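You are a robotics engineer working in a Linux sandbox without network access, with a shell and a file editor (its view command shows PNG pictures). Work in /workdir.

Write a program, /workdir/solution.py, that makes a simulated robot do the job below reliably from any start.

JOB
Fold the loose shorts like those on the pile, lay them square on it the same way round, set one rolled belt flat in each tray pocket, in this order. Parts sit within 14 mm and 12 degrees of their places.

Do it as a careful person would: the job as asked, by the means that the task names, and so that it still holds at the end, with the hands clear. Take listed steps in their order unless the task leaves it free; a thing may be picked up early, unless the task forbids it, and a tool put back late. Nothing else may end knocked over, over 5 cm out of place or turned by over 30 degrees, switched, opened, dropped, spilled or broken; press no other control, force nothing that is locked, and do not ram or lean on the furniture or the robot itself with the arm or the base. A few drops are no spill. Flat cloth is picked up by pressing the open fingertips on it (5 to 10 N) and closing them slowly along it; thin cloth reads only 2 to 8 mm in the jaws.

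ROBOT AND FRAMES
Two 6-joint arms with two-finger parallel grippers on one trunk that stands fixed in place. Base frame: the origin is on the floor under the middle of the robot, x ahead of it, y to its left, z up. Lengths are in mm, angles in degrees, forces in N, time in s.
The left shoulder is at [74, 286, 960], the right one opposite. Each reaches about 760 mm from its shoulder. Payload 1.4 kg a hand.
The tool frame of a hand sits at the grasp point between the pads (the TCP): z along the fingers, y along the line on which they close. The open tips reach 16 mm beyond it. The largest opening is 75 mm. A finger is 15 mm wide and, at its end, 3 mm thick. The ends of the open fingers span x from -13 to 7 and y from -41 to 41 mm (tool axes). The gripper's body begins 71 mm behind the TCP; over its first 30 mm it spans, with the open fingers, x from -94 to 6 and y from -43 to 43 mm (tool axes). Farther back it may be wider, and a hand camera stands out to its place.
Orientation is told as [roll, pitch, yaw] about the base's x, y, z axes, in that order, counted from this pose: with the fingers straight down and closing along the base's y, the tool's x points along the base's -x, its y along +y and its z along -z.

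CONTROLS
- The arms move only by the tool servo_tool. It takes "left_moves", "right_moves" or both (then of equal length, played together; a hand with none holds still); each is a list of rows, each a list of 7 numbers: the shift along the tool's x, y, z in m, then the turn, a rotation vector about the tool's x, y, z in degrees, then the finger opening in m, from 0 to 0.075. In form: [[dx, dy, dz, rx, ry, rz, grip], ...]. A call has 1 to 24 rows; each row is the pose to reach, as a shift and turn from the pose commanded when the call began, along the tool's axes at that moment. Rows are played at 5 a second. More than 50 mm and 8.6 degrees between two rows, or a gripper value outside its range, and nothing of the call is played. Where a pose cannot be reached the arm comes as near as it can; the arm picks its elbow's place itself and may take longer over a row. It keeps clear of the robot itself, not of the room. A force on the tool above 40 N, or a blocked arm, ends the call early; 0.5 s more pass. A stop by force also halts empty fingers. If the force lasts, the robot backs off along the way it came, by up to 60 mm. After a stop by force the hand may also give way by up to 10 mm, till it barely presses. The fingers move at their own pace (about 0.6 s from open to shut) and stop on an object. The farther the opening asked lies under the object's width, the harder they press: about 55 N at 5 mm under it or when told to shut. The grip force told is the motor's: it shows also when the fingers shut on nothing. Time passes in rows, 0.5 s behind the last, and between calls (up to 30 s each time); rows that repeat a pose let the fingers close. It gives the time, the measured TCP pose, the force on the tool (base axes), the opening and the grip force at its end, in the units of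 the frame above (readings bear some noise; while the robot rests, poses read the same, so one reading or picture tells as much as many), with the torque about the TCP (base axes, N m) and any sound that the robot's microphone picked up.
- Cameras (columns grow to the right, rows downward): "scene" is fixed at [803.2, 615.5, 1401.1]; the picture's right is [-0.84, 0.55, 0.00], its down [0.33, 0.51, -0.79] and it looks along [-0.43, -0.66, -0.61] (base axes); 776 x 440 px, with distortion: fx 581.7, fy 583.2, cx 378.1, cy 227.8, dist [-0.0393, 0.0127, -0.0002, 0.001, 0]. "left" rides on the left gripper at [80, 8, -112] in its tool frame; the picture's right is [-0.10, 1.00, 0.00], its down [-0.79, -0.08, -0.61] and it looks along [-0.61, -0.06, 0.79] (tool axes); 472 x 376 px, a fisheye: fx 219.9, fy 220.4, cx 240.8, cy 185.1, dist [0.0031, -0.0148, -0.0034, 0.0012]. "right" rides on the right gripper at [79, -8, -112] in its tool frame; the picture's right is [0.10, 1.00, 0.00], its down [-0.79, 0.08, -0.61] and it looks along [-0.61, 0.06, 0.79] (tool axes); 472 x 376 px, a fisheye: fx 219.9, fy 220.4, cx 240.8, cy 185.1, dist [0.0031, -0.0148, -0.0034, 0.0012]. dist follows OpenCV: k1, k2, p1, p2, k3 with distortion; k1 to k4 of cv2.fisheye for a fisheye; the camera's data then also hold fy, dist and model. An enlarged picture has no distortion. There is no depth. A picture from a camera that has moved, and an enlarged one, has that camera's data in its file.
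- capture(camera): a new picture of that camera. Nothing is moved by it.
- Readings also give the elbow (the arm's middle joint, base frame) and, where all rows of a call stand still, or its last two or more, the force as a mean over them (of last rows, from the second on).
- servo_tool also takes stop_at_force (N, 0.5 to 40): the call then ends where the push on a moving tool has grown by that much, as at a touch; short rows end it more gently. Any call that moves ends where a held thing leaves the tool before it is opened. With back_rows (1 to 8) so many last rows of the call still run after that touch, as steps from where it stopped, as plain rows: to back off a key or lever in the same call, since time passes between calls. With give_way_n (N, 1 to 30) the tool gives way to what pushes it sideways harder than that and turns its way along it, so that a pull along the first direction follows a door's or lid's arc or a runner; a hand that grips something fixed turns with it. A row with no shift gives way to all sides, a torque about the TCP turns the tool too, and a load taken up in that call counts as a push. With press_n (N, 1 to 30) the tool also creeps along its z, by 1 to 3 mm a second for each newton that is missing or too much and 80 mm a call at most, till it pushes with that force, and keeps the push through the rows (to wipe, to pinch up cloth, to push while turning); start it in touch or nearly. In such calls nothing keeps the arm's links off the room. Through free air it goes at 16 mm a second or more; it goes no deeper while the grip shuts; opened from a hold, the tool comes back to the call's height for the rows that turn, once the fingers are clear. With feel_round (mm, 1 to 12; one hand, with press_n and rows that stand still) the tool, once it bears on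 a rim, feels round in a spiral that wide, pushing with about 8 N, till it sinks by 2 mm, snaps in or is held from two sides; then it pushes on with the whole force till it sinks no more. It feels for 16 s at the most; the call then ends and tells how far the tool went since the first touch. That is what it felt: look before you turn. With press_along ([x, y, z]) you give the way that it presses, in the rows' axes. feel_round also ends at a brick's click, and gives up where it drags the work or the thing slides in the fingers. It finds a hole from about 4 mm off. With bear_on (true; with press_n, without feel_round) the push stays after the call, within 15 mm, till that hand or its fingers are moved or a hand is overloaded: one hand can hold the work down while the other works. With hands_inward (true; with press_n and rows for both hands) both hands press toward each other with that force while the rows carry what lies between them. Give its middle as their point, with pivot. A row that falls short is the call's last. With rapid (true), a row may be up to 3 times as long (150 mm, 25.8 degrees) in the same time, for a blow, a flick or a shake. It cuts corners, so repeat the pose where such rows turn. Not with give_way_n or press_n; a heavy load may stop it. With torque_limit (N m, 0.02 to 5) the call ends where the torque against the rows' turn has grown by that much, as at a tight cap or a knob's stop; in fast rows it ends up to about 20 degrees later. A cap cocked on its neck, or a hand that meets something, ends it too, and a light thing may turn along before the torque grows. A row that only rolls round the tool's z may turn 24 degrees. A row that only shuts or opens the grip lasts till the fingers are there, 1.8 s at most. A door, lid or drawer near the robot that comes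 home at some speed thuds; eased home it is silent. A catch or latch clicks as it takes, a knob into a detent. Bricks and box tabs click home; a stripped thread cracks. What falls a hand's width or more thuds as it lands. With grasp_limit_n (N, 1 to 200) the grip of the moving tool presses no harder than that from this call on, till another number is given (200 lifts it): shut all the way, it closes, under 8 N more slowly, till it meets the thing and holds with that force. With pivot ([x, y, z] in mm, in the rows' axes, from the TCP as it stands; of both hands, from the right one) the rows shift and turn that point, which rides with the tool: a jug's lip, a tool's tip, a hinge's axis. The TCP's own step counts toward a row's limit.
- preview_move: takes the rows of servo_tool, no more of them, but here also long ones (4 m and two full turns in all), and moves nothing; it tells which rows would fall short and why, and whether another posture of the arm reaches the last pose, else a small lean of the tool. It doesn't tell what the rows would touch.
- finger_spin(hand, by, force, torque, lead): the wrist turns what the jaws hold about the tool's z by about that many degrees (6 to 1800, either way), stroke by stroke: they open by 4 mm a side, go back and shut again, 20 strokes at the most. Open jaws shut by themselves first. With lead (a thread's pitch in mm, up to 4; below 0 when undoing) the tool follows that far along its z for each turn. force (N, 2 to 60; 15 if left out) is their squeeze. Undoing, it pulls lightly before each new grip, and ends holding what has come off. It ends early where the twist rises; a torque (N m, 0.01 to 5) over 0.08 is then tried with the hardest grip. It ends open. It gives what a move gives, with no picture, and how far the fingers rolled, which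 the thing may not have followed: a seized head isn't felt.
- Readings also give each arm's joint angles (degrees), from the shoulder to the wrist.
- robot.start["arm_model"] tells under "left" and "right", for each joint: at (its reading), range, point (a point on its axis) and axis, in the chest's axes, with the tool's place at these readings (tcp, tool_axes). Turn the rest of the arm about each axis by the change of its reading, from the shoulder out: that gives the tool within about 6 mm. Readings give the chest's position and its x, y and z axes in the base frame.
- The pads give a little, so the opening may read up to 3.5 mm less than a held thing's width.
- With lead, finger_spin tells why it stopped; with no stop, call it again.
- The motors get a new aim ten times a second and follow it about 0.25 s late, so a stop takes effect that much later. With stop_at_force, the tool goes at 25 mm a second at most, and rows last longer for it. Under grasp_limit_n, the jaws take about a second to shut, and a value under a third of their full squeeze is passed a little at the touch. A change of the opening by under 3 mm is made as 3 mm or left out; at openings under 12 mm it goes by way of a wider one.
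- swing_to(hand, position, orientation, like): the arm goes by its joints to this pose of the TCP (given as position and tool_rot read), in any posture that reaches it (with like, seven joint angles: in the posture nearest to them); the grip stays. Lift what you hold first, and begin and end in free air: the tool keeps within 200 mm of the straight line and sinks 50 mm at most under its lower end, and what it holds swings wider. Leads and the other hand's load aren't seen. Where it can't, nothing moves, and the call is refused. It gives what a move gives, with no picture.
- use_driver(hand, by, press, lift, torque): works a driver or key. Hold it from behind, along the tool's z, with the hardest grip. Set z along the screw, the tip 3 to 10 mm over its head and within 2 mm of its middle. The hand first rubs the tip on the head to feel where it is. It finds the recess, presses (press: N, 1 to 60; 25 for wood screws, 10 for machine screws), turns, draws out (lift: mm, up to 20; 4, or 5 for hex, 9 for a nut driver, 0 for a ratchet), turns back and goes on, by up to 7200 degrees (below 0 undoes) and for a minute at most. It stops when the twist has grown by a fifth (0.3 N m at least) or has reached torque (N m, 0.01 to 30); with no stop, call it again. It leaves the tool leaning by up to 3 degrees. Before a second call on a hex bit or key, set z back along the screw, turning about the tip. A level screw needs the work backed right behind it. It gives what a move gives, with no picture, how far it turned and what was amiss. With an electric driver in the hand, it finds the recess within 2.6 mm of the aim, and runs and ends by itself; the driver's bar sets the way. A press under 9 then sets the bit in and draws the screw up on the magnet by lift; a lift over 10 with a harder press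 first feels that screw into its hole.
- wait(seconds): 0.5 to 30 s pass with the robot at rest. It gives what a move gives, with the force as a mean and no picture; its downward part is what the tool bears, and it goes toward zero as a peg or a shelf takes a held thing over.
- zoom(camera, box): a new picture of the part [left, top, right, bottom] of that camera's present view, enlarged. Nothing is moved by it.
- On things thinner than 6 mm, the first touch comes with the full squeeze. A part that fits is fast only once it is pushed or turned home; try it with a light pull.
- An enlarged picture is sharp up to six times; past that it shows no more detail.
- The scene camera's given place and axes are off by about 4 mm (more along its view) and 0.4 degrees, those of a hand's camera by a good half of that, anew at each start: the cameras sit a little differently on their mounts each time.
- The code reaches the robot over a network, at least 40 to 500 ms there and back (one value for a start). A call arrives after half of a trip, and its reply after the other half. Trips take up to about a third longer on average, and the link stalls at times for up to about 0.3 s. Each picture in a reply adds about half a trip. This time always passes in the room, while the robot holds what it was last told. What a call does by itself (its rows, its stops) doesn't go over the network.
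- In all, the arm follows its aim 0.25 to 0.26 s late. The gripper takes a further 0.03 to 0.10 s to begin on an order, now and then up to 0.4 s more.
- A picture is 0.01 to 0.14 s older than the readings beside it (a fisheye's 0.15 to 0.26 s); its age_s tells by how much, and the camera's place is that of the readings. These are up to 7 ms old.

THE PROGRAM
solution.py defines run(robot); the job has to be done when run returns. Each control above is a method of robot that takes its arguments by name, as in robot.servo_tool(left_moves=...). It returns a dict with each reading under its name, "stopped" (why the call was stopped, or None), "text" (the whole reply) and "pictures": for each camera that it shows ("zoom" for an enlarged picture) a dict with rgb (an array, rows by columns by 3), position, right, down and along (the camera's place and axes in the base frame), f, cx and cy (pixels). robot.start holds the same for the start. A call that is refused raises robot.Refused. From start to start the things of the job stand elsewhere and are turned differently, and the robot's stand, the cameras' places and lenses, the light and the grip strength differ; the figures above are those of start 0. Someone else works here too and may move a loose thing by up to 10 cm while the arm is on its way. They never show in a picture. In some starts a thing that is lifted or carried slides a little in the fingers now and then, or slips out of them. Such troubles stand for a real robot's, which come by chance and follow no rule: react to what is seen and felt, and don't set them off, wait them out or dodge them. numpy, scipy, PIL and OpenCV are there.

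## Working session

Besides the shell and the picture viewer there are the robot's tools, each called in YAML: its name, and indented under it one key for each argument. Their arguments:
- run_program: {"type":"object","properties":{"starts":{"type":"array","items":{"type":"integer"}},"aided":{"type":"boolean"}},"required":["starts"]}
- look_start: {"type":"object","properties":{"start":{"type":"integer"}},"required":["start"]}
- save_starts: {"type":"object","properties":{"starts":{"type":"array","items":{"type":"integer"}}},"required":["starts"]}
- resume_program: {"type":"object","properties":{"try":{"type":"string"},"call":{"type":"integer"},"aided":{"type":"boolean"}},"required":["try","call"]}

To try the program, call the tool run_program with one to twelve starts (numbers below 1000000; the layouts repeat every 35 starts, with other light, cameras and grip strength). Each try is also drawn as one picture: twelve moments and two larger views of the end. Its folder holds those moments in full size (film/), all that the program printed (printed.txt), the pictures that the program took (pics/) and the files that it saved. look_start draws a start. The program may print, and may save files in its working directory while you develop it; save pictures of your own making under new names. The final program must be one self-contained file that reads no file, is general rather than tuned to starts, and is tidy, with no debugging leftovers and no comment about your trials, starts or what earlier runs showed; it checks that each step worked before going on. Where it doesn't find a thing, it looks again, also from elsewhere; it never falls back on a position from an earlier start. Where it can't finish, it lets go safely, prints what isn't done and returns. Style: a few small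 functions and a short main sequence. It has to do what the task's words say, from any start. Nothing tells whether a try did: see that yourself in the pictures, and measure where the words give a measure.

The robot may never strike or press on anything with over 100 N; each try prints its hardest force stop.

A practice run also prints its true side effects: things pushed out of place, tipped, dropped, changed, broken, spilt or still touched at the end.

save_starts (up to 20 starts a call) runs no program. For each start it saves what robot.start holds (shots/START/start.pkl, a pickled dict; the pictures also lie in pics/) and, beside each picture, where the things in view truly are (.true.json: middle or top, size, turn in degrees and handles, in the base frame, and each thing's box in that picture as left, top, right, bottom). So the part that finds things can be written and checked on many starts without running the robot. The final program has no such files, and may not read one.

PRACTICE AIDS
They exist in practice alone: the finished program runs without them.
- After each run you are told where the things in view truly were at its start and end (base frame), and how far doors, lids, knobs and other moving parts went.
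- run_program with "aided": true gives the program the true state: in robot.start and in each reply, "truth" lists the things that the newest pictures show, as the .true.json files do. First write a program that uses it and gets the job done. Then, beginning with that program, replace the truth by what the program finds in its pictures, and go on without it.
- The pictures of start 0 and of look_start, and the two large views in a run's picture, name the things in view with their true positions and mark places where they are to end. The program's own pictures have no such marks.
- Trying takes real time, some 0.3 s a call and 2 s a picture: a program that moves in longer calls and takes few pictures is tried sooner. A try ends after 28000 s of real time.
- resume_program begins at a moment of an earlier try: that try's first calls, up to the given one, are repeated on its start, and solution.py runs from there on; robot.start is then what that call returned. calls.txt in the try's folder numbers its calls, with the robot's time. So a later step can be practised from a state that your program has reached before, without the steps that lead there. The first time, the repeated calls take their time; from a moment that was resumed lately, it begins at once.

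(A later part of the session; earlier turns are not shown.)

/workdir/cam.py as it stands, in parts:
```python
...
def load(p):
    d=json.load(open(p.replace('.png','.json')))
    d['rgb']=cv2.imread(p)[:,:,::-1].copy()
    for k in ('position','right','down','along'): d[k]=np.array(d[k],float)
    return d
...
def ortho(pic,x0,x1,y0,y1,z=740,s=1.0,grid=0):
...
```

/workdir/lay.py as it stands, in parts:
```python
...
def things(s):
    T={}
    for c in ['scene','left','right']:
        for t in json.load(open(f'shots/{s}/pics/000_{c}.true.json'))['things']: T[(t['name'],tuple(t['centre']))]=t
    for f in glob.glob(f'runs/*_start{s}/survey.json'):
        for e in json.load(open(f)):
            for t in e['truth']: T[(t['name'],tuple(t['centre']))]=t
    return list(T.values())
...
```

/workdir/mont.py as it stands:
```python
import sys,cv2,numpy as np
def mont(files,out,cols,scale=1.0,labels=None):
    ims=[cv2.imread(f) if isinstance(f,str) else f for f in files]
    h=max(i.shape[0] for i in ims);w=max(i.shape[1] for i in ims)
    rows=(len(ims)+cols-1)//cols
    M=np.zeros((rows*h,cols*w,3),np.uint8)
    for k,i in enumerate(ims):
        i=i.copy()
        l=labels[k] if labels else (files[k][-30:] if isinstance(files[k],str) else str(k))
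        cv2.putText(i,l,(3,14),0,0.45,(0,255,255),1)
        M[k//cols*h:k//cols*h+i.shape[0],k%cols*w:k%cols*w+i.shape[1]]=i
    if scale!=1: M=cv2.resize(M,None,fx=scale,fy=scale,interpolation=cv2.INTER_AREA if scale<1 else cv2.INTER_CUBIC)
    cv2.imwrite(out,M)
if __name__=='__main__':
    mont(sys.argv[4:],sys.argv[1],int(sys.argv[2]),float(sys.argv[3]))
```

View /workdir/v/a.png

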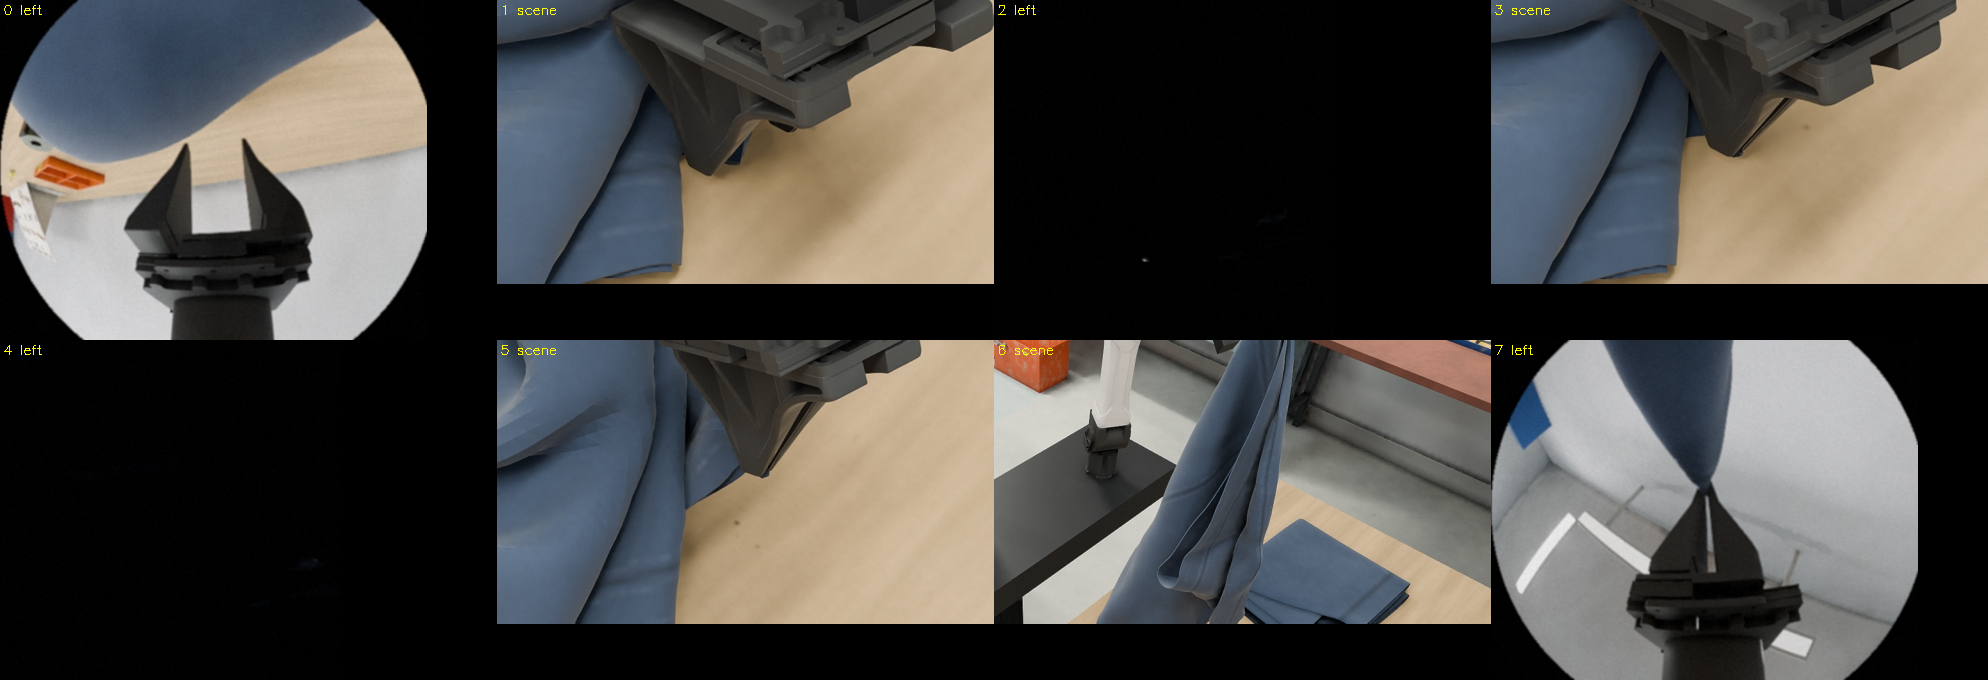

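```bash
cd /workdir; ls; cat lib1.py; cat e7.py; cat sh.sh; cat vw.py
```

```text
__pycache__
an1.py
an2.py
an3.py
an4.py
an5.py
cam.py
e1.py
e2.py
e3.py
e4.py
e5.py
e6.py
e7.py
kin.py
lay.py
lib0.py
lib1.py
mk.sh
mkposes.py
mont.py
pics
runs
sh.sh
shots
solution.py
start0
tr.py
v
vw.py
import time,pickle
import numpy as np, cv2
from scipy.spatial.transform import Rotation as Rot
np.set_printoptions(precision=1,suppress=True,linewidth=200)
DOWN=np.diag([-1.,1,-1])
BASE={'left':np.array([60.,300]),'right':np.array([60.,-300])}
STIFF=np.radians([80,80,80,10,10,10])
CAL={'right':np.array([-0.34,-2.13,2.01,-2.05,-1.47,-1.78, 0,.09,0,.15,0,.3, 0,-.14,-.04,-.7,1.1,-2.]),'left':np.array([-0.59,1.97,-2.32,2.52,-0.44,0.57, 0,0,.09,.01,.54,.85, -.15,-.39,-.03,1.4,1.1,-6.1])}
def rot(rpy): return Rot.from_euler('xyz',rpy,degrees=True).as_matrix()@DOWN
def rpy(R): return Rot.from_matrix(R@DOWN).as_euler('xyz',degrees=True)
def Rz(a): return Rot.from_euler('z',a,degrees=True).as_matrix()
def Ry(a): return Rot.from_euler('y',a,degrees=True).as_matrix()
def Rx(a): return Rot.from_euler('x',a,degrees=True).as_matrix()
def ori(az,tilt,roll=0): return Rz(az)@Ry(-tilt)@DOWN@Rz(roll)
def azim(side,p): d=np.array(p[:2])-BASE[side];return np.degrees(np.arctan2(d[1],d[0]))
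def dirv(a): return np.array([np.cos(np.radians(a)),np.sin(np.radians(a)),0])
UP=np.array([0,0,1.])
class Arm:
    def __init__(s,start,side):
        m=start['arm_model'][side];s.k=k=[0,1,3,4,5,6];s.side=side
        s.at=np.array(m['at'])[k];s.lim=np.array(m['range'])[k]
        s.pt=np.array(m['point'])[k]+start['chest position'];s.ax=np.array(m['axis'])[k];s.ax/=np.linalg.norm(s.ax,axis=1)[:,None]
        s.tcp=np.array(m['tcp'])+start['chest position'];s.R0=Rot.from_matrix(np.array(m['tool_axes']).T).as_matrix();s.cal=CAL[side]
    def fk(s,q):
        R=np.eye(3);t=np.zeros(3);A=[];P=[]
        Rs=Rot.from_rotvec(s.ax*np.radians(q-s.at)[:,None]).as_matrix()
        for i in range(6):
            A.append(R@s.ax[i]);P.append(R@s.pt[i]+t)
            t=t+R@(s.pt[i]-Rs[i]@s.pt[i]);R=R@Rs[i]
        return R@s.tcp+t,R@s.R0,np.array(A),np.array(P)
    def ik(s,p,R,q,it=40,margin=1):
        for _ in range(it):
            pp,RR,A,P=s.fk(q)
            e=np.r_[p-pp,200*Rot.from_matrix(R@RR.T).as_rotvec()]
            if np.abs(e).max()<0.3:break
            J=np.r_[np.cross(A,pp-P).T,200*A.T]
            dq=np.degrees(J.T@np.linalg.solve(J@J.T+100*np.eye(6),e))
            q=np.clip(q+dq/max(1,np.abs(dq).max()/25),s.lim[:,0]+margin,s.lim[:,1]-margin)
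        return q,np.linalg.norm(e)
    def dq(s,q):
        p,R,ax,pt=s.fk(q)
        ms=[(2,(pt[1]+pt[2])/2,1.3),(3,(pt[2]+pt[3])/2,1.0),(4,pt[4],0.45),(6,p+R@[0,0,-110],0.8),(6,p+R@[80,0,-112],0.06)]
        tau=sum((np.arange(6)<k)*(ax*np.cross(c-pt,[0,0,-9.81e-3*m])).sum(1) for k,c,m in ms)
        return s.cal[:6]+s.cal[6:12]*tau
    def shifted(s,q,dq,p,R):
        a,A=s.fk(q)[:2];b,B=s.fk(q+dq)[:2];E=B@A.T
        return b+E@(p-a),E@R
    def command(s,p,R,q,F=None):
        q,e=s.ik(p,R,q,margin=-3);d=-s.dq(q)
        if F is not None:
            pp,_,ax,pt=s.fk(q);d=d+np.cross(ax,pp+16*R[:,2]-pt)@F/1000/STIFF
        bad=e>2 or (q+d<s.lim[:,0]).any() or (q+d>s.lim[:,1]).any()
        return (*s.shifted(q,d,p,R),q,bad)
def axes(pic): return np.array([pic['right'],pic['down'],pic['along']],float)
class Bot:
    def __init__(s,robot,start=None):
        s.r=robot;s.last=robot.start;s.cmd={};s.goal={};s.grip={};s.t0=time.time();s.log=[];s.verbose=1
        s.arm={h:Arm(robot.start if 'arm_model' in robot.start else MODEL,h) for h in BASE};s.trim={h:np.zeros(3) for h in BASE}
        for h in BASE: s.sync(h);s.grip[h]=s.last[h+'_gripper_width']*(s.last[h+'_gripper_width']>12)
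    def sync(s,h): s.cmd[h]=s.read(h);s.goal[h]=s.pose(h)
    def read(s,h): return np.array(s.last[h+'_position'],float),rot(s.last[h+'_tool_rot'])
    def q(s,h): return np.array(s.last[h+'_joint angles'])[s.arm[h].k]
    def pose(s,h): a=s.arm[h];q=s.q(h);return a.shifted(q,a.dq(q),*s.read(h))
    def report(s,hs,tag=''):
        r=s.last
        for h in hs:
            p,R=s.pose(h);c,C=s.goal[h]
            if tag: print(f"{tag} t={r['time_s']} {h[0]} p={p} e={p-c} re={Rot.from_matrix(R@C.T).as_rotvec(degrees=True)} F={r[h+'_wrist_force']} w={r[h+'_gripper_width']} q={s.q(h).astype(int)}")
        ex=[l[:150] for l in r['text'].split('\n') if not l.startswith(('left_','right_','chest','time_s','left joints','right joints','truth'))]
        if ex or r['stopped']: print('   !!',r['stopped'],ex)
    def play(s,paths,tag='',**kw):
        n=len(next(iter(paths.values())))
        for i in range(0,n,24):
            a={};end={}
            for h,path in paths.items():
                p0,R0=s.cmd[h];q=s.q(h);rows=[];pl,Rl=p0,R0
                lim=3 if kw.get('rapid') else 1
                for p,R,g,F in path[i:i+24]:
                    c,C,q,bad=s.arm[h].command(p+s.trim[h],R,q,F)
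                    if bad: print('   unreachable?',tag,h,p,q)
                    d=np.linalg.norm(c-pl);w=Rot.from_matrix(Rl.T@C).as_rotvec(degrees=True)
                    k=min(1,lim*49.5/max(d,1e-6),lim*8.5/max(np.linalg.norm(w),1e-6))
                    pl,Rl=pl+(c-pl)*k,Rl@Rot.from_rotvec(w*k,degrees=True).as_matrix()
                    rows.append([*map(float,R0.T@(pl-p0)/1000),*map(float,Rot.from_matrix(R0.T@Rl).as_rotvec(degrees=True)),float(g)/1000])
                a[h+'_moves']=rows;end[h]=(pl,Rl,p,R,g)
            s.last=s.r.servo_tool(**a,**kw)
            for h,(c,C,p,R,g) in end.items(): s.cmd[h]=(c,C);s.goal[h]=(p,R);s.grip[h]=g
            s.report(paths,tag if i+24>=n else '')
            if s.last['stopped'] or any('out of reach' in k for k in s.last):
                for h in paths: s.sync(h)
                break
        return s.last
    def go(s,tag='',step=44,turn=7.8,n=1,hold=0,push=None,**kw):
        T={h:kw.pop(h) for h in BASE if h in kw}
        T={h:(v if isinstance(v,list) else [v]) for h,v in T.items()}
        paths={h:[] for h in T};cur={h:(*s.goal[h],s.grip[h]) for h in T};F=None if push is None else -push*UP
        for k in range(len(next(iter(T.values())))):
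            m=n;seg={}
            for h in T:
                t=T[h][k];p0,R0,g0=cur[h]
                p=p0 if t[0] is None else np.array(t[0],float);R=R0 if t[1] is None else t[1];g=t[2] if len(t)>2 else g0
                w=Rot.from_matrix(R0.T@R).as_rotvec();seg[h]=(p0,R0,g0,p,w,g);cur[h]=(p,R,g)
                m=max(m,int(np.ceil(np.linalg.norm(p-p0)/step)),int(np.ceil(np.degrees(np.linalg.norm(w))/turn)))
            for h,(p0,R0,g0,p,w,g) in seg.items():
                paths[h]+=[(p0+(p-p0)*u,R0@Rot.from_rotvec(w*u).as_matrix(),g0+(g-g0)*u,F) for u in np.arange(1,m+1)/m]
        for h in paths: paths[h]+=[paths[h][-1]]*hold
        return s.play(paths,tag,**kw)
    def settle(s,*hs,tol=2.5,tag=''):
        for _ in range(3):
            e={h:s.goal[h][0]-s.pose(h)[0] for h in hs}
            if max(np.linalg.norm(v) for v in e.values())<tol: break
            for h in hs: s.trim[h]=np.clip(s.trim[h]+0.8*e[h],-25,25)
            s.go(**{h:(None,None) for h in hs},n=2)
        s.report(hs,tag)
    def snap(s,cam='scene',box=None):
        r=s.r.zoom(camera=cam,box=box) if box else s.r.capture(camera=cam)
        T=[t for t in r.get('truth',[]) if 'own_corners' in t]
        if T:
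            t=T[0];s.T=np.array(t['own_corners'])
            m=str(s.T.astype(int).tolist())+f" neck {t.get('neck')} open {t['lies_open']} top {t['top_z']}"
            if m!=getattr(s,'m',''): print('   T',m);s.m=m
        pic=dict(r['pictures']['zoom' if box else cam])
        if cam!='scene':
            a=s.arm[cam];q=s.q(cam);R=s.pose(cam)[1]
            p,M=a.shifted(q,a.dq(q),np.array(pic['position'],float),axes(pic).T)
            pic['position']=p+R@a.cal[15:];pic['right'],pic['down'],pic['along']=(Rot.from_rotvec(R@a.cal[12:15],degrees=True).as_matrix()@M).T
        s.log.append(dict(pic=pic,cam=cam,truth=r.get('truth'),pose={h:s.pose(h) for h in BASE}));pickle.dump(s.log,open('log.pkl','wb'))
        return pic
    def look(s,P,size=200):
        "scene zoom around a point"
        pic=s.log[0]['pic'] if s.log and s.log[0]['cam']=='scene' and s.log[0]['pic']['rgb'].shape[0]==440 else SCENE
        c=axes(pic)@(np.array(P,float)-pic['position']);u=c[:2]/c[2]*pic['f']+[pic['cx'],pic['cy']];w=size/c[2]*pic['f']
        b=[max(0,u[0]-w*.7),max(0,u[1]-w*.45),min(776,u[0]+w*.7),min(440,u[1]+w*.45)]
        return s.snap('scene',[int(x) for x in b])
    def rows(s,tag='',**kw):
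        T={h:kw.pop(h) for h in BASE if h in kw}
        return s.play({h:[(np.array(t[0],float),t[1],t[2] if len(t)>2 else s.grip[h],None) for t in v] for h,v in T.items()},tag,**kw)
def tcp_for(tip,R): 
    "TCP that puts the lowest edge of the shut tips at this point"
    return np.array(tip,float)-16*R[:,2]+UP*abs(R[2,0])*3
def pinch_ori(h,p,close,tilt):
    "tool turned so that the jaws close level along the azimuth close, leaning outward as far as that allows"
    az=azim(h,p);a=(close-90-az+90)%180-90+az
    return ori(a,tilt,0)
def pinch(b,h,tip,R,opening=40,force=7,rows=8,watch=None):
    p=tcp_for(tip,R)
    b.go(**{h:(p+UP*25,R,opening)},step=30,hold=1);b.settle(h)
    b.go(**{h:(p,R)},n=2,hold=1);b.go(**{h:(None,None)},n=3,push=force,tag='press')
    if watch: watch()
    b.go(**{h:(None,None,0)},n=rows,hold=3,push=force,tag='pinch')
    if watch: watch()
    b.go(**{h:(p+UP*15,R)},n=4,tag='raise');b.trim[h][:]=0
MODEL= {'arm_model': {'left': {'at': [49.69, 28.47, 0.0, 68.45, 82.78, 89.63, 49.44], 'range': [[-148.0, 173.0], [-88.0, 118.0], [0.0, 0.0], [2.0, 175.0], [-88.0, 88.0], [2.0, 178.0], [-118.0, 118.0]], 'point': [[60.0, 300.0, -40.9], [72.9, 284.7, 0.0], [72.9, 284.7, 0.0], [154.3, 188.8, 232.1], [316.3, -2.2, 262.1], [342.2, -32.6, 188.3], [316.5, -2.8, 152.8]], 'axis': [[0.0, 0.0, -1.0], [0.7626, 0.6469, 0.0], [0.0, 0.0, 0.0], [0.7626, 0.6469, 0.0], [0.7626, 0.6469, 0.0], [0.6469, -0.7626, 0.0051], [0.0016, 0.0081, 1.0]], 'slides': [False, False, False, False, False, False, False], 'tcp': [272.3, -3.7, 21.9], 'tool_axes': [[-1.0, 0.0044, 0.0016], [0.0044, 1.0, -0.0081], [-0.0016, -0.0081, -1.0]]}, 'right': {'at': [2.83, 4.21, 0.0, 99.97, 75.74, 89.8, 2.78], 'range': [[-148.0, 173.0], [-88.0, 118.0], [0.0, 0.0], [2.0, 175.0], [-88.0, 88.0], [2.0, 178.0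], [-118.0, 118.0]], 'point': [[60.0, -300.0, -40.9], [80.0, -299.0, 0.0], [80.0, -299.0, 0.0], [99.3, -298.0, 263.3], [351.3, -285.6, 261.4], [390.8, -283.6, 187.5], [351.4, -285.5, 152.1]], 'axis': [[0.0, 0.0, 1.0], [-0.0494, 0.9988, 0.0], [0.0, 0.0, 0.0], [-0.0494, 0.9988, 0.0], [-0.0494, 0.9988, 0.0], [-0.9988, -0.0494, -0.0013], [0.0011, 0.0036, -1.0]], 'slides': [False, False, False, False, False, False, False], 'tcp': [307.6, -285.0, 21.1], 'tool_axes': [[-1.0, -0.0008, -0.0011], [-0.0008, 1.0, 0.0036], [0.0011, 0.0036, -1.0]]}}, 'chest position': [0.1, 0.1, 960.0]}
SCENE= {'position': [759.4, -568.5, 1651.6], 'right': [0.7033, 0.7109, 0.0], 'down': [0.5805, -0.5743, -0.5772], 'along': [-0.4104, 0.4059, -0.8166], 'f': 418.4, 'cx': 378.1, 'cy': 227.8}
def run(robot):
    b=Bot(robot)
    A=np.array([588,50,741.])
    R=ori(-15,32,0)
    b.go(left=[([480,100,960],ori(-25,25,0),40),(A+[-20,5,130],R)],right=[([260,-330,1050],ori(30,25),0),(None,None)],hold=1,tag='out')
    b.go(left=(A+[-8,3,70],R),hold=1);b.snap('left')
    pinch(b,'left',A,R,36,watch=lambda:(b.look(A,120),b.snap('left',[140,60,340,260])))
    b.go(left=(A+[0,0,110],ori(-15,40)),step=25,tag='lift');b.look(A+[0,0,70],150)
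    b.go(left=[([520,90,1100],ori(-25,70)),([450,60,1440],ori(-32,108))],hold=5,tag='hang')
    b.look([470,30,1250],400);b.snap('left')
#!/bin/bash
R=${R:-$(ls -d runs/*/ | tail -1)}
[ -z "$Q" ] && cut -c1-${W:-200} $R/printed.txt
python3 - "$R" "$@" <<'Q'
import sys
from vw import *
L=log(sys.argv[1]);cols=int(sys.argv[2]) if len(sys.argv)>2 else 4;H=int(sys.argv[3]) if len(sys.argv)>3 else 330
idx=list(range(len(L)))
if len(sys.argv)>4: idx=eval('idx['+sys.argv[4]+']')
mont([fit(L[i]['pic']['rgb'][:,:,::-1],H,min(H*1.5,1990//cols)) for i in idx],'v/a.png',cols,1,[f"{i} {L[i]['cam']}" for i in idx])
Q
import sys,glob,pickle,cv2,numpy as np
from cam import *
from mont import mont
def log(R=None):
    R=R or sorted(glob.glob('runs/*/'))[-1]
    return pickle.load(open(R+'/log.pkl','rb'))
def fit(i,H,W=None):
    s=min(H/i.shape[0],(W or H*1.45)/i.shape[1]);return cv2.resize(np.ascontiguousarray(i),None,fx=s,fy=s,interpolation=cv2.INTER_AREA)
```

```bash
cd /workdir; ls runs; cat runs/018_start5/printed.txt | tail -60; cat runs/018_start5/calls.txt | cut -c1-200
```

```text
002_start1
004_start5
005_start5
006_start5
007_start0
007_start13
007_start14
007_start18
007_start2
007_start27
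007_start30
007_start31
007_start34
007_start4
007_start6
007_start9
008_start5
009_start5
010_start5
011_start5
012_start5
013_start5
014_start0
015_start9
016_start40
016_start5
016_start75
017_start5
018_start5
out t=3.0 l p=[567.2  58.9 873.3] e=[-0.8  3.9  2.3] re=[-0.   0.5 -0.3] F=[-3.6, 3.1, -0.5] w=40.0 q=[26 48 61 36 96  9]
out t=3.0 r p=[ 260.6 -329.1 1047.6] e=[ 0.6  0.9 -2.4] re=[ 0.1  0.4 -0.1] F=[1.0, 0.8, -0.6] w=0.0 q=[-13 -20 104  79  74 -39]
   T [[443, 60, 741], [441, -54, 741], [548, -76, 747], [583, 44, 742]] neck [511.0, -30.0, 741.0] open 0.18 top 855.0
press t=10.1 l p=[578.5  53.  751.9] e=[-1.3  0.8 -4.2] re=[ 0.1  0.3 -0.1] F=[0.5, -0.4, -0.4] w=35.9 q=[27 61 66 19 96  9]
   !! stopped in row 2 (left hand): the force on the tool passed its limit at 40 N (the readings are from after the stop); the commanded pose is now the measured one ['stops so far: 1, the hardest at 40 N', 'stopped in row 2 (left hand): the force on the tool passed its limit at 40 N (the readings are from after the stop); the commanded pose is now the mea']
   T [[443, 60, 741], [443, -58, 741], [551, -75, 746], [582, 44, 741]] neck [511.0, -30.0, 741.0] open 0.18 top 842.0
pinch t=15.5 l p=[574.5  51.5 748.3] e=[-3.9 -1.4 -3.6] re=[-0.1  0.1 -0.1] F=[-0.6, -0.2, 7.6] w=2.6 q=[27 60 67 18 96  9]
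   !! None ['stops so far: 1, the hardest at 40 N']
   T [[443, 60, 741], [444, -59, 741], [552, -75, 747], [585, 53, 741]] neck [511.0, -30.0, 741.0] open 0.17 top 841.0
raise t=18.2 l p=[575.2  54.6 761.1] e=[ -4.6   2.4 -10.1] re=[ 0.4  1.1 -0.1] F=[9.1, -5.6, -2.7] w=2.6 q=[27 59 65 21 96  9]
   !! None ['stops so far: 1, the hardest at 40 N']
lift t=19.9 l p=[583.2  52.5 841.5] e=[-4.8  2.5 -9.5] re=[ 0.8  2.1 -0. ] F=[0.1, -1.1, -0.5] w=2.6 q=[27 49 70 21 97  8]
   !! None ['stops so far: 1, the hardest at 40 N']
   T [[444, 61, 741], [444, -59, 741], [550, -74, 746], [592, 53, 830]] neck [516.0, -28.0, 742.0] open 0.18 top 851.0
hang t=25.1 l p=[ 462.7   53.5 1411.1] e=[ 12.7  -6.5 -28.9] re=[2.4 4.7 0.3] F=[-1.0, 1.3, -4.1] w=2.6 q=[31  4 54 16 90  0]
   !! None ['stops so far: 1, the hardest at 40 N']
   T [[538, 45, 953], [402, -7, 752], [452, -47, 1068], [477, 42, 1407]] neck [495.0, -13.0, 1217.0] open 0.12 top 1422.0
   T [[554, 47, 956], [445, -23, 752], [471, -51, 1068], [477, 42, 1408]] neck [504.0, -13.0, 1218.0] open 0.12 top 1422.0
1 3.0 s servo_tool
2 4.4 s servo_tool
3 4.8 s capture
4 6.2 s servo_tool
5 7.5 s servo_tool
6 8.9 s servo_tool
7 10.1 s servo_tool
8 10.5 s zoom
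9 11.0 s zoom
10 15.5 s servo_tool
11 15.8 s zoom
12 16.4 s zoom
13 18.2 s servo_tool
14 19.9 s servo_tool
15 20.2 s zoom
16 25.1 s servo_tool
17 25.4 s zoom
18 26.0 s capture
```

View /workdir/start0/pics/000_scene.png

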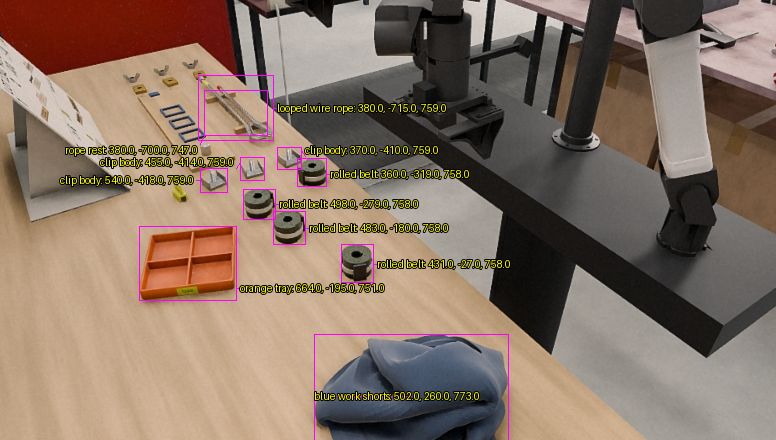

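```bash
cd /workdir; ls runs/018_start5 runs/018_start5/film shots/5 shots/5/pics; cat shots/5/pics/*scene*.true.json | head -c 5000; cat lay.py; cat cam.py; cat e4.py
```

```text
runs/018_start5:
calls.txt
film
film.png
log.pkl
pics
printed.txt
solution.py

runs/018_start5/film:
00_0s.png
01_0s.png
02_6s.png
03_6s.png
04_6s.png
05_16s.png
06_16s.png
07_25s.png
08_25s.png
09_25s.png
10_26s.png
11_26s.png

shots/5:
pics
start.pkl

shots/5/pics:
000_left.json
000_left.png
000_left.true.json
000_right.json
000_right.png
000_right.true.json
000_scene.json
000_scene.png
000_scene.true.json
{"time_s": 0.0, "things": [{"name": "blue work shorts", "centre": [489.0, 44.0, 773.0], "corners": [[536.0, 166.0, 741.0], [382.0, 111.0, 779.0], [438.0, -71.0, 744.0], [606.0, -17.0, 749.0]], "top_z": 855.0, "own_corners": [[443.0, 60.0, 741.0], [441.0, -54.0, 741.0], [548.0, -76.0, 747.0], [583.0, 44.0, 742.0]], "lies_open": 0.18, "neck": [511.0, -30.0, 741.0], "box": [423, 189, 511, 282]}, {"name": "orange tray", "centre": [680.0, -356.0, 751.0], "size": [150.0, 150.0, 22.0], "yaw": -85.0, "tilt": 0, "foot_top_z": [740.0, 762.0], "box": [371, 349, 473, 458]}, {"name": "rolled belt", "centre": [352.0, -369.0, 758.0], "size": [54.0, 55.0, 36.0], "yaw": -151.0, "tilt": 0, "foot_top_z": [740.0, 776.0], "box": [302, 285, 325, 314]}, {"name": "rolled belt", "centre": [323.0, -481.0, 758.0], "size": [54.0, 55.0, 36.0], "yaw": -66.0, "tilt": 0, "foot_top_z": [740.0, 776.0], "box": [253, 309, 281, 337]}, {"name": "rolled belt", "centre": [530.0, -169.0, 758.0], "size": [54.0, 55.0, 36.0], "yaw": -95.0, "tilt": 0, "foot_top_z": [740.0, 776.0], "box": [416, 281, 440, 308]}, {"name": "rolled belt", "centre": [359.0, -256.0, 758.0], "size": [54.0, 55.0, 36.0], "yaw": -165.0, "tilt": 0, "foot_top_z":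 [740.0, 776.0], "box": [340, 258, 362, 285]}, {"name": "clip body", "centre": [320.0, -560.0, 759.0], "size": [36.0, 40.0, 37.0], "yaw": -86.0, "tilt": 0, "foot_top_z": [740.0, 777.0], "box": [225, 334, 251, 360]}, {"name": "clip body", "centre": [405.0, -564.0, 759.0], "size": [36.0, 40.0, 37.0], "yaw": -97.0, "tilt": 0, "foot_top_z": [740.0, 777.0], "box": [246, 363, 273, 390]}, {"name": "clip body", "centre": [490.0, -568.0, 759.0], "size": [36.0, 40.0, 37.0], "yaw": -81.0, "tilt": 0, "foot_top_z": [740.0, 777.0], "box": [268, 394, 296, 422]}, {"name": "lot tag", "centre": [565.0, -560.0, 759.0], "size": [32.0, 18.0, 39.0], "yaw": -82.0, "tilt": 0, "foot_top_z": [740.0, 778.0], "box": [301, 423, 319, 444]}]}import json,glob,pickle,numpy as np,cv2
def things(s):
    T={}
    for c in ['scene','left','right']:
        for t in json.load(open(f'shots/{s}/pics/000_{c}.true.json'))['things']: T[(t['name'],tuple(t['centre']))]=t
    for f in glob.glob(f'runs/*_start{s}/survey.json'):
        for e in json.load(open(f)):
            for t in e['truth']: T[(t['name'],tuple(t['centre']))]=t
    return list(T.values())
def rect(c,size,yaw):
    a=np.radians(yaw);R=np.array([[np.cos(a),-np.sin(a)],[np.sin(a),np.cos(a)]])
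    return np.array(c[:2])+(np.array([[1,1],[1,-1],[-1,-1],[-1,1]])*np.array(size[:2])/2)@R.T
if __name__=='__main__':
    from mont import mont
    ims=[];k=0.21
    for s in range(35):
        T=things(s);im=np.full((int(1000*k),int(1850*k),3),60,np.uint8)
        P=lambda p:np.round(np.stack([(1200-np.asarray(p)[...,1])*k,(1000-np.asarray(p)[...,0])*k],-1)).astype(np.int32)
        cl=sorted([t['centre'] for t in T if t['name']=='clip body'])
        if cl:
            x0=cl[0][0]-80;y1=cl[0][1]+1260
            cv2.fillPoly(im,[P([[x0,y1],[x0+700,y1],[x0+700,-900],[x0,-900]])],(150,190,220))
        for t in T:
            n=t['name']
            if 'own_corners' in t: cv2.fillPoly(im,[P(np.array(t['corners'])[:,:2])],(200,140,90));cv2.circle(im,tuple(map(int,P(t['own_corners'][3][:2]))),2,(0,0,255),-1)
            elif 'size' in t: cv2.fillPoly(im,[P(rect(t['centre'],t['size'],t['yaw']))],(120,60,20) if 'folded' in n else (0,110,255) if 'tray' in n else (20,60,40) if 'belt' in n else (200,0,200))
        for y in (300,-300):
            for r in (550,700): cv2.circle(im,tuple(map(int,P([60,y]))),int(r*k),(0,255,0) if y>0 else (0,0,255),1)
        ims.append(im)
    mont(ims,'v/a.png',5,1,[str(i) for i in range(35)])
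import json,cv2,numpy as np,pickle
def load(p):
    d=json.load(open(p.replace('.png','.json')))
    d['rgb']=cv2.imread(p)[:,:,::-1].copy()
    for k in ('position','right','down','along'): d[k]=np.array(d[k],float)
    return d
def axes(pic): return np.array([pic['right'],pic['down'],pic['along']],float)
def project(pic,P):
    P=np.asarray(P,float); c=(P-pic['position'])@axes(pic).T
    x,y,z=c[...,0],c[...,1],c[...,2]
    k=pic.get('dist')
    if pic.get('model')=='fisheye':
        r=np.hypot(x,y)+1e-9; t=np.arctan2(r,z)
        s=t*(1+k[0]*t**2+k[1]*t**4+k[2]*t**6+k[3]*t**8)/r
        u,v=x*s,y*s
    else:
        z=np.maximum(z,1e-3);u,v=x/z,y/z
        if k is not None:
            r2=u*u+v*v;s=1+k[0]*r2+k[1]*r2**2+k[4]*r2**3
            u,v=u*s+2*k[2]*u*v+k[3]*(r2+2*u*u),v*s+k[2]*(r2+2*v*v)+2*k[3]*u*v
    return np.stack([u*pic['f']+pic['cx'],v*pic.get('fy',pic['f'])+pic['cy']],-1)
def rays(pic,px):
    px=np.asarray(px,float).reshape(-1,2)
    n=(px-[pic['cx'],pic['cy']])/[pic['f'],pic.get('fy',pic['f'])]
    k=pic.get('dist')
    if pic.get('model')=='fisheye':
        rd=np.hypot(*n.T)+1e-9;t=rd.copy()
        for _ in range(8): t=rd/(1+k[0]*t**2+k[1]*t**4+k[2]*t**6+k[3]*t**8)
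        c=np.c_[n*(np.sin(t)/rd)[:,None],np.cos(t)]
    else:
        if k is not None: n=cv2.undistortPoints(n[:,None],np.eye(3),np.array(k,float))[:,0]
        c=np.c_[n,np.ones(len(n))];c/=np.linalg.norm(c,axis=1)[:,None]
    return c@axes(pic)
def unproj(pic,px,z=740):
    d=rays(pic,px);return pic['position']+d*((z-pic['position'][2])/d[:,2])[:,None]
def ortho(pic,x0,x1,y0,y1,z=740,s=1.0,grid=0):
    # up = +x, left = +y
    X,Y=np.meshgrid(np.arange(x1,x0,-s),np.arange(y1,y0,-s),indexing='ij')
    uv=project(pic,np.stack([X,Y,np.full_like(X,z)],-1)).astype(np.float32)
    im=cv2.remap(np.ascontiguousarray(pic['rgb'][:,:,::-1]),uv[...,0],uv[...,1],cv2.INTER_CUBIC)
    if grid:
        o=im.copy()
        for x in range(int(np.ceil(x0/grid))*grid,int(x1),grid):
            r=int((x1-x)/s);cv2.line(o,(0,r),(im.shape[1],r),(255,255,255),1);cv2.putText(im,str(x),(0,r-2),0,0.4,(0,0,255),1)
        for y in range(int(np.ceil(y0/grid))*grid,int(y1),grid):
            c=int((y1-y)/s);cv2.line(o,(c,0),(c,im.shape[0]),(255,255,255),1);cv2.putText(im,str(y),(c+2,im.shape[0]-4),0,0.4,(0,0,255),1)
        im=cv2.addWeighted(im,0.8,o,0.2,0)
    return im
def run(robot):
    b=Bot(robot)
    b.report(['left','right'],'start')
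    yc=110
    def both(x,z,t,w=365,g=0):
        return dict(left=([x,yc+w/2,z],ori(0,t,-90),g),right=([x,yc-w/2,z],ori(15,t,-90),g))
    def seq(l):
        l=[both(*a) for a in l];return dict(left=[a['left'] for a in l],right=[a['right'] for a in l])
    b.go(**both(690,1235,88),step=30,hold=3,tag='ready')
    b.snap('scene',[330,0,700,300])
    b.go(**seq([(660,1190,85),(340,790,35),(325,762,35)]),step=35,tag='lay')
    b.snap('scene',[330,60,700,350])
    b.go(right=(None,None,30),n=2,hold=1,tag='open')
    b.go(right=[([290,yc-200,800],ori(25,25,-90)),([280,-200,1000],ori(45,25,0))],tag='away')
    B=b.truth()[2]
    path=[]
    A=np.array([325,yc+182,762.]);E=np.array([B[0]+10,B[1]+5,770.])
    for u in np.linspace(0,1,13)[1:]:
        a=u*np.pi;p=(A+E)/2+(A-E)/2*np.cos(a)+[0,0,150*np.sin(a)]
        path.append((p,ori(-20*u,35+15*np.sin(a),-90+180*u)))
    b.go(left=path[:6],turn=8,tag='arc')
    b.snap('scene',[330,60,700,350]);b.snap('right')
    b.go(left=path[6:],turn=8,tag='arc')
    b.snap('scene',[330,60,700,350]);b.snap('right')
    b.go(left=(None,None,30),n=2,hold=1,tag='open')
    b.go(left=[(E+[-30,0,40],None),([330,150,1020],ori(-10,16,0),0)],tag='away')
    b.snap('scene',[330,60,700,350]);b.snap('left')
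```

```bash
cd /workdir; ls runs/007_start0 runs/007_start0/pics runs/014_start0 runs/015_start9; python3 - <<'E'
import json,glob
from lay import things
for s in range(35):
    T=things(s)
    p=[t for t in T if 'folded' in t['name']]
    h=[t for t in T if 'own_corners' in t]
    print(s,[(t['centre'],t['yaw'],t['size']) for t in p][-1:], h[0]['centre'] if h else None)
print([t for t in things(0) if 'folded' in t['name']])
E
```

```text
runs/007_start0:
calls.txt
film
film.png
pics
printed.txt
solution.py
survey.json

runs/007_start0/pics:
000_left.json
000_left.png
000_right.json
000_right.png
000_scene.json
000_scene.png
002_left.json
002_left.png
003_right.json
003_right.png
006_left.json
006_left.png
007_zoom.json
007_zoom.png

runs/014_start0:
calls.txt
film
film.png
pics
printed.txt
solution.py

runs/015_start9:
calls.txt
film
film.png
pics
printed.txt
solution.py
0 [([493.0, 566.0, 748.0], -97.0, [317.0, 278.0, 16.0])] [502.0, 260.0, 773.0]
1 [] [444.0, 148.0, 773.0]
2 [([385.0, 655.0, 748.0], -87.0, [317.0, 278.0, 16.0])] [331.0, 276.0, 773.0]
3 [] [500.0, 282.0, 773.0]
4 [([489.0, 827.0, 748.0], -87.0, [317.0, 278.0, 16.0])] [482.0, 461.0, 773.0]
5 [] [489.0, 44.0, 773.0]
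6 [([480.0, 863.0, 748.0], -92.0, [317.0, 278.0, 16.0])] [404.0, 463.0, 773.0]
7 [] [488.0, 158.0, 773.0]
8 [] [517.0, 260.0, 773.0]
9 [([449.0, 731.0, 748.0], -116.0, [317.0, 278.0, 16.0])] [383.0, 352.0, 773.0]
10 [] [437.0, 167.0, 773.0]
11 [] [479.0, 314.0, 773.0]
12 [] [535.0, 284.0, 773.0]
13 [([618.0, 630.0, 748.0], -93.0, [317.0, 278.0, 16.0])] [450.0, 246.0, 773.0]
14 [([409.0, 918.0, 748.0], -85.0, [317.0, 278.0, 16.0])] [492.0, 488.0, 773.0]
15 [] [442.0, 362.0, 773.0]
16 [] [350.0, 335.0, 773.0]
17 [] [416.0, 258.0, 773.0]
18 [([402.0, 792.0, 748.0], -70.0, [317.0, 278.0, 16.0])] [365.0, 428.0, 773.0]
19 [] [412.0, 277.0, 773.0]
20 [] [395.0, 304.0, 773.0]
21 [] [585.0, 247.0, 773.0]
22 [] [482.0, 320.0, 773.0]
23 [] [461.0, 229.0, 773.0]
24 [] [399.0, 269.0, 773.0]
25 [] [535.0, 323.0, 773.0]
26 [] [386.0, 301.0, 773.0]
27 [([480.0, 829.0, 748.0], -95.0, [317.0, 278.0, 16.0])] [439.0, 445.0, 773.0]
28 [] [367.0, 330.0, 773.0]
29 [] [398.0, 303.0, 773.0]
30 [([498.0, 846.0, 748.0], -95.0, [317.0, 278.0, 16.0])] [477.0, 528.0, 773.0]
31 [([484.0, 771.0, 748.0], -103.0, [317.0, 278.0, 16.0])] [517.0, 449.0, 773.0]
32 [] [541.0, 312.0, 773.0]
33 [] [452.0, 312.0, 773.0]
34 [([442.0, 866.0, 748.0], -91.0, [317.0, 278.0, 16.0])] [348.0, 417.0, 773.0]
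[{'name': 'folded work shorts', 'centre': [502.0, 572.0, 764.0], 'size': [317.0, 278.0, 16.0], 'yaw': -95.0, 'tilt': 0, 'foot_top_z': [756.0, 772.0]}, {'name': 'folded work shorts', 'centre': [493.0, 566.0, 748.0], 'size': [317.0, 278.0, 16.0], 'yaw': -97.0, 'tilt': 0, 'foot_top_z': [737.0, 758.0]}]
```

```bash
cd /workdir; python3 - <<'E'
from cam import *
from mont import mont
import glob
ims=[]
for s,c in ((0,(502,572)),(13,(626,642)),(9,(446,727)),(2,(391,665))):
    for f in sorted(glob.glob(f'runs/007_start{s}/pics/*_left.png'))[-1:]:
        p=load(f);ims.append(p['rgb'][:,:,::-1]);ims.append(ortho(p,c[0]-230,c[0]+230,c[1]-230,c[1]+230,772,1.2,50))
mont(ims,'v/a.png',4,1)
E
```

```text
(no output)
```

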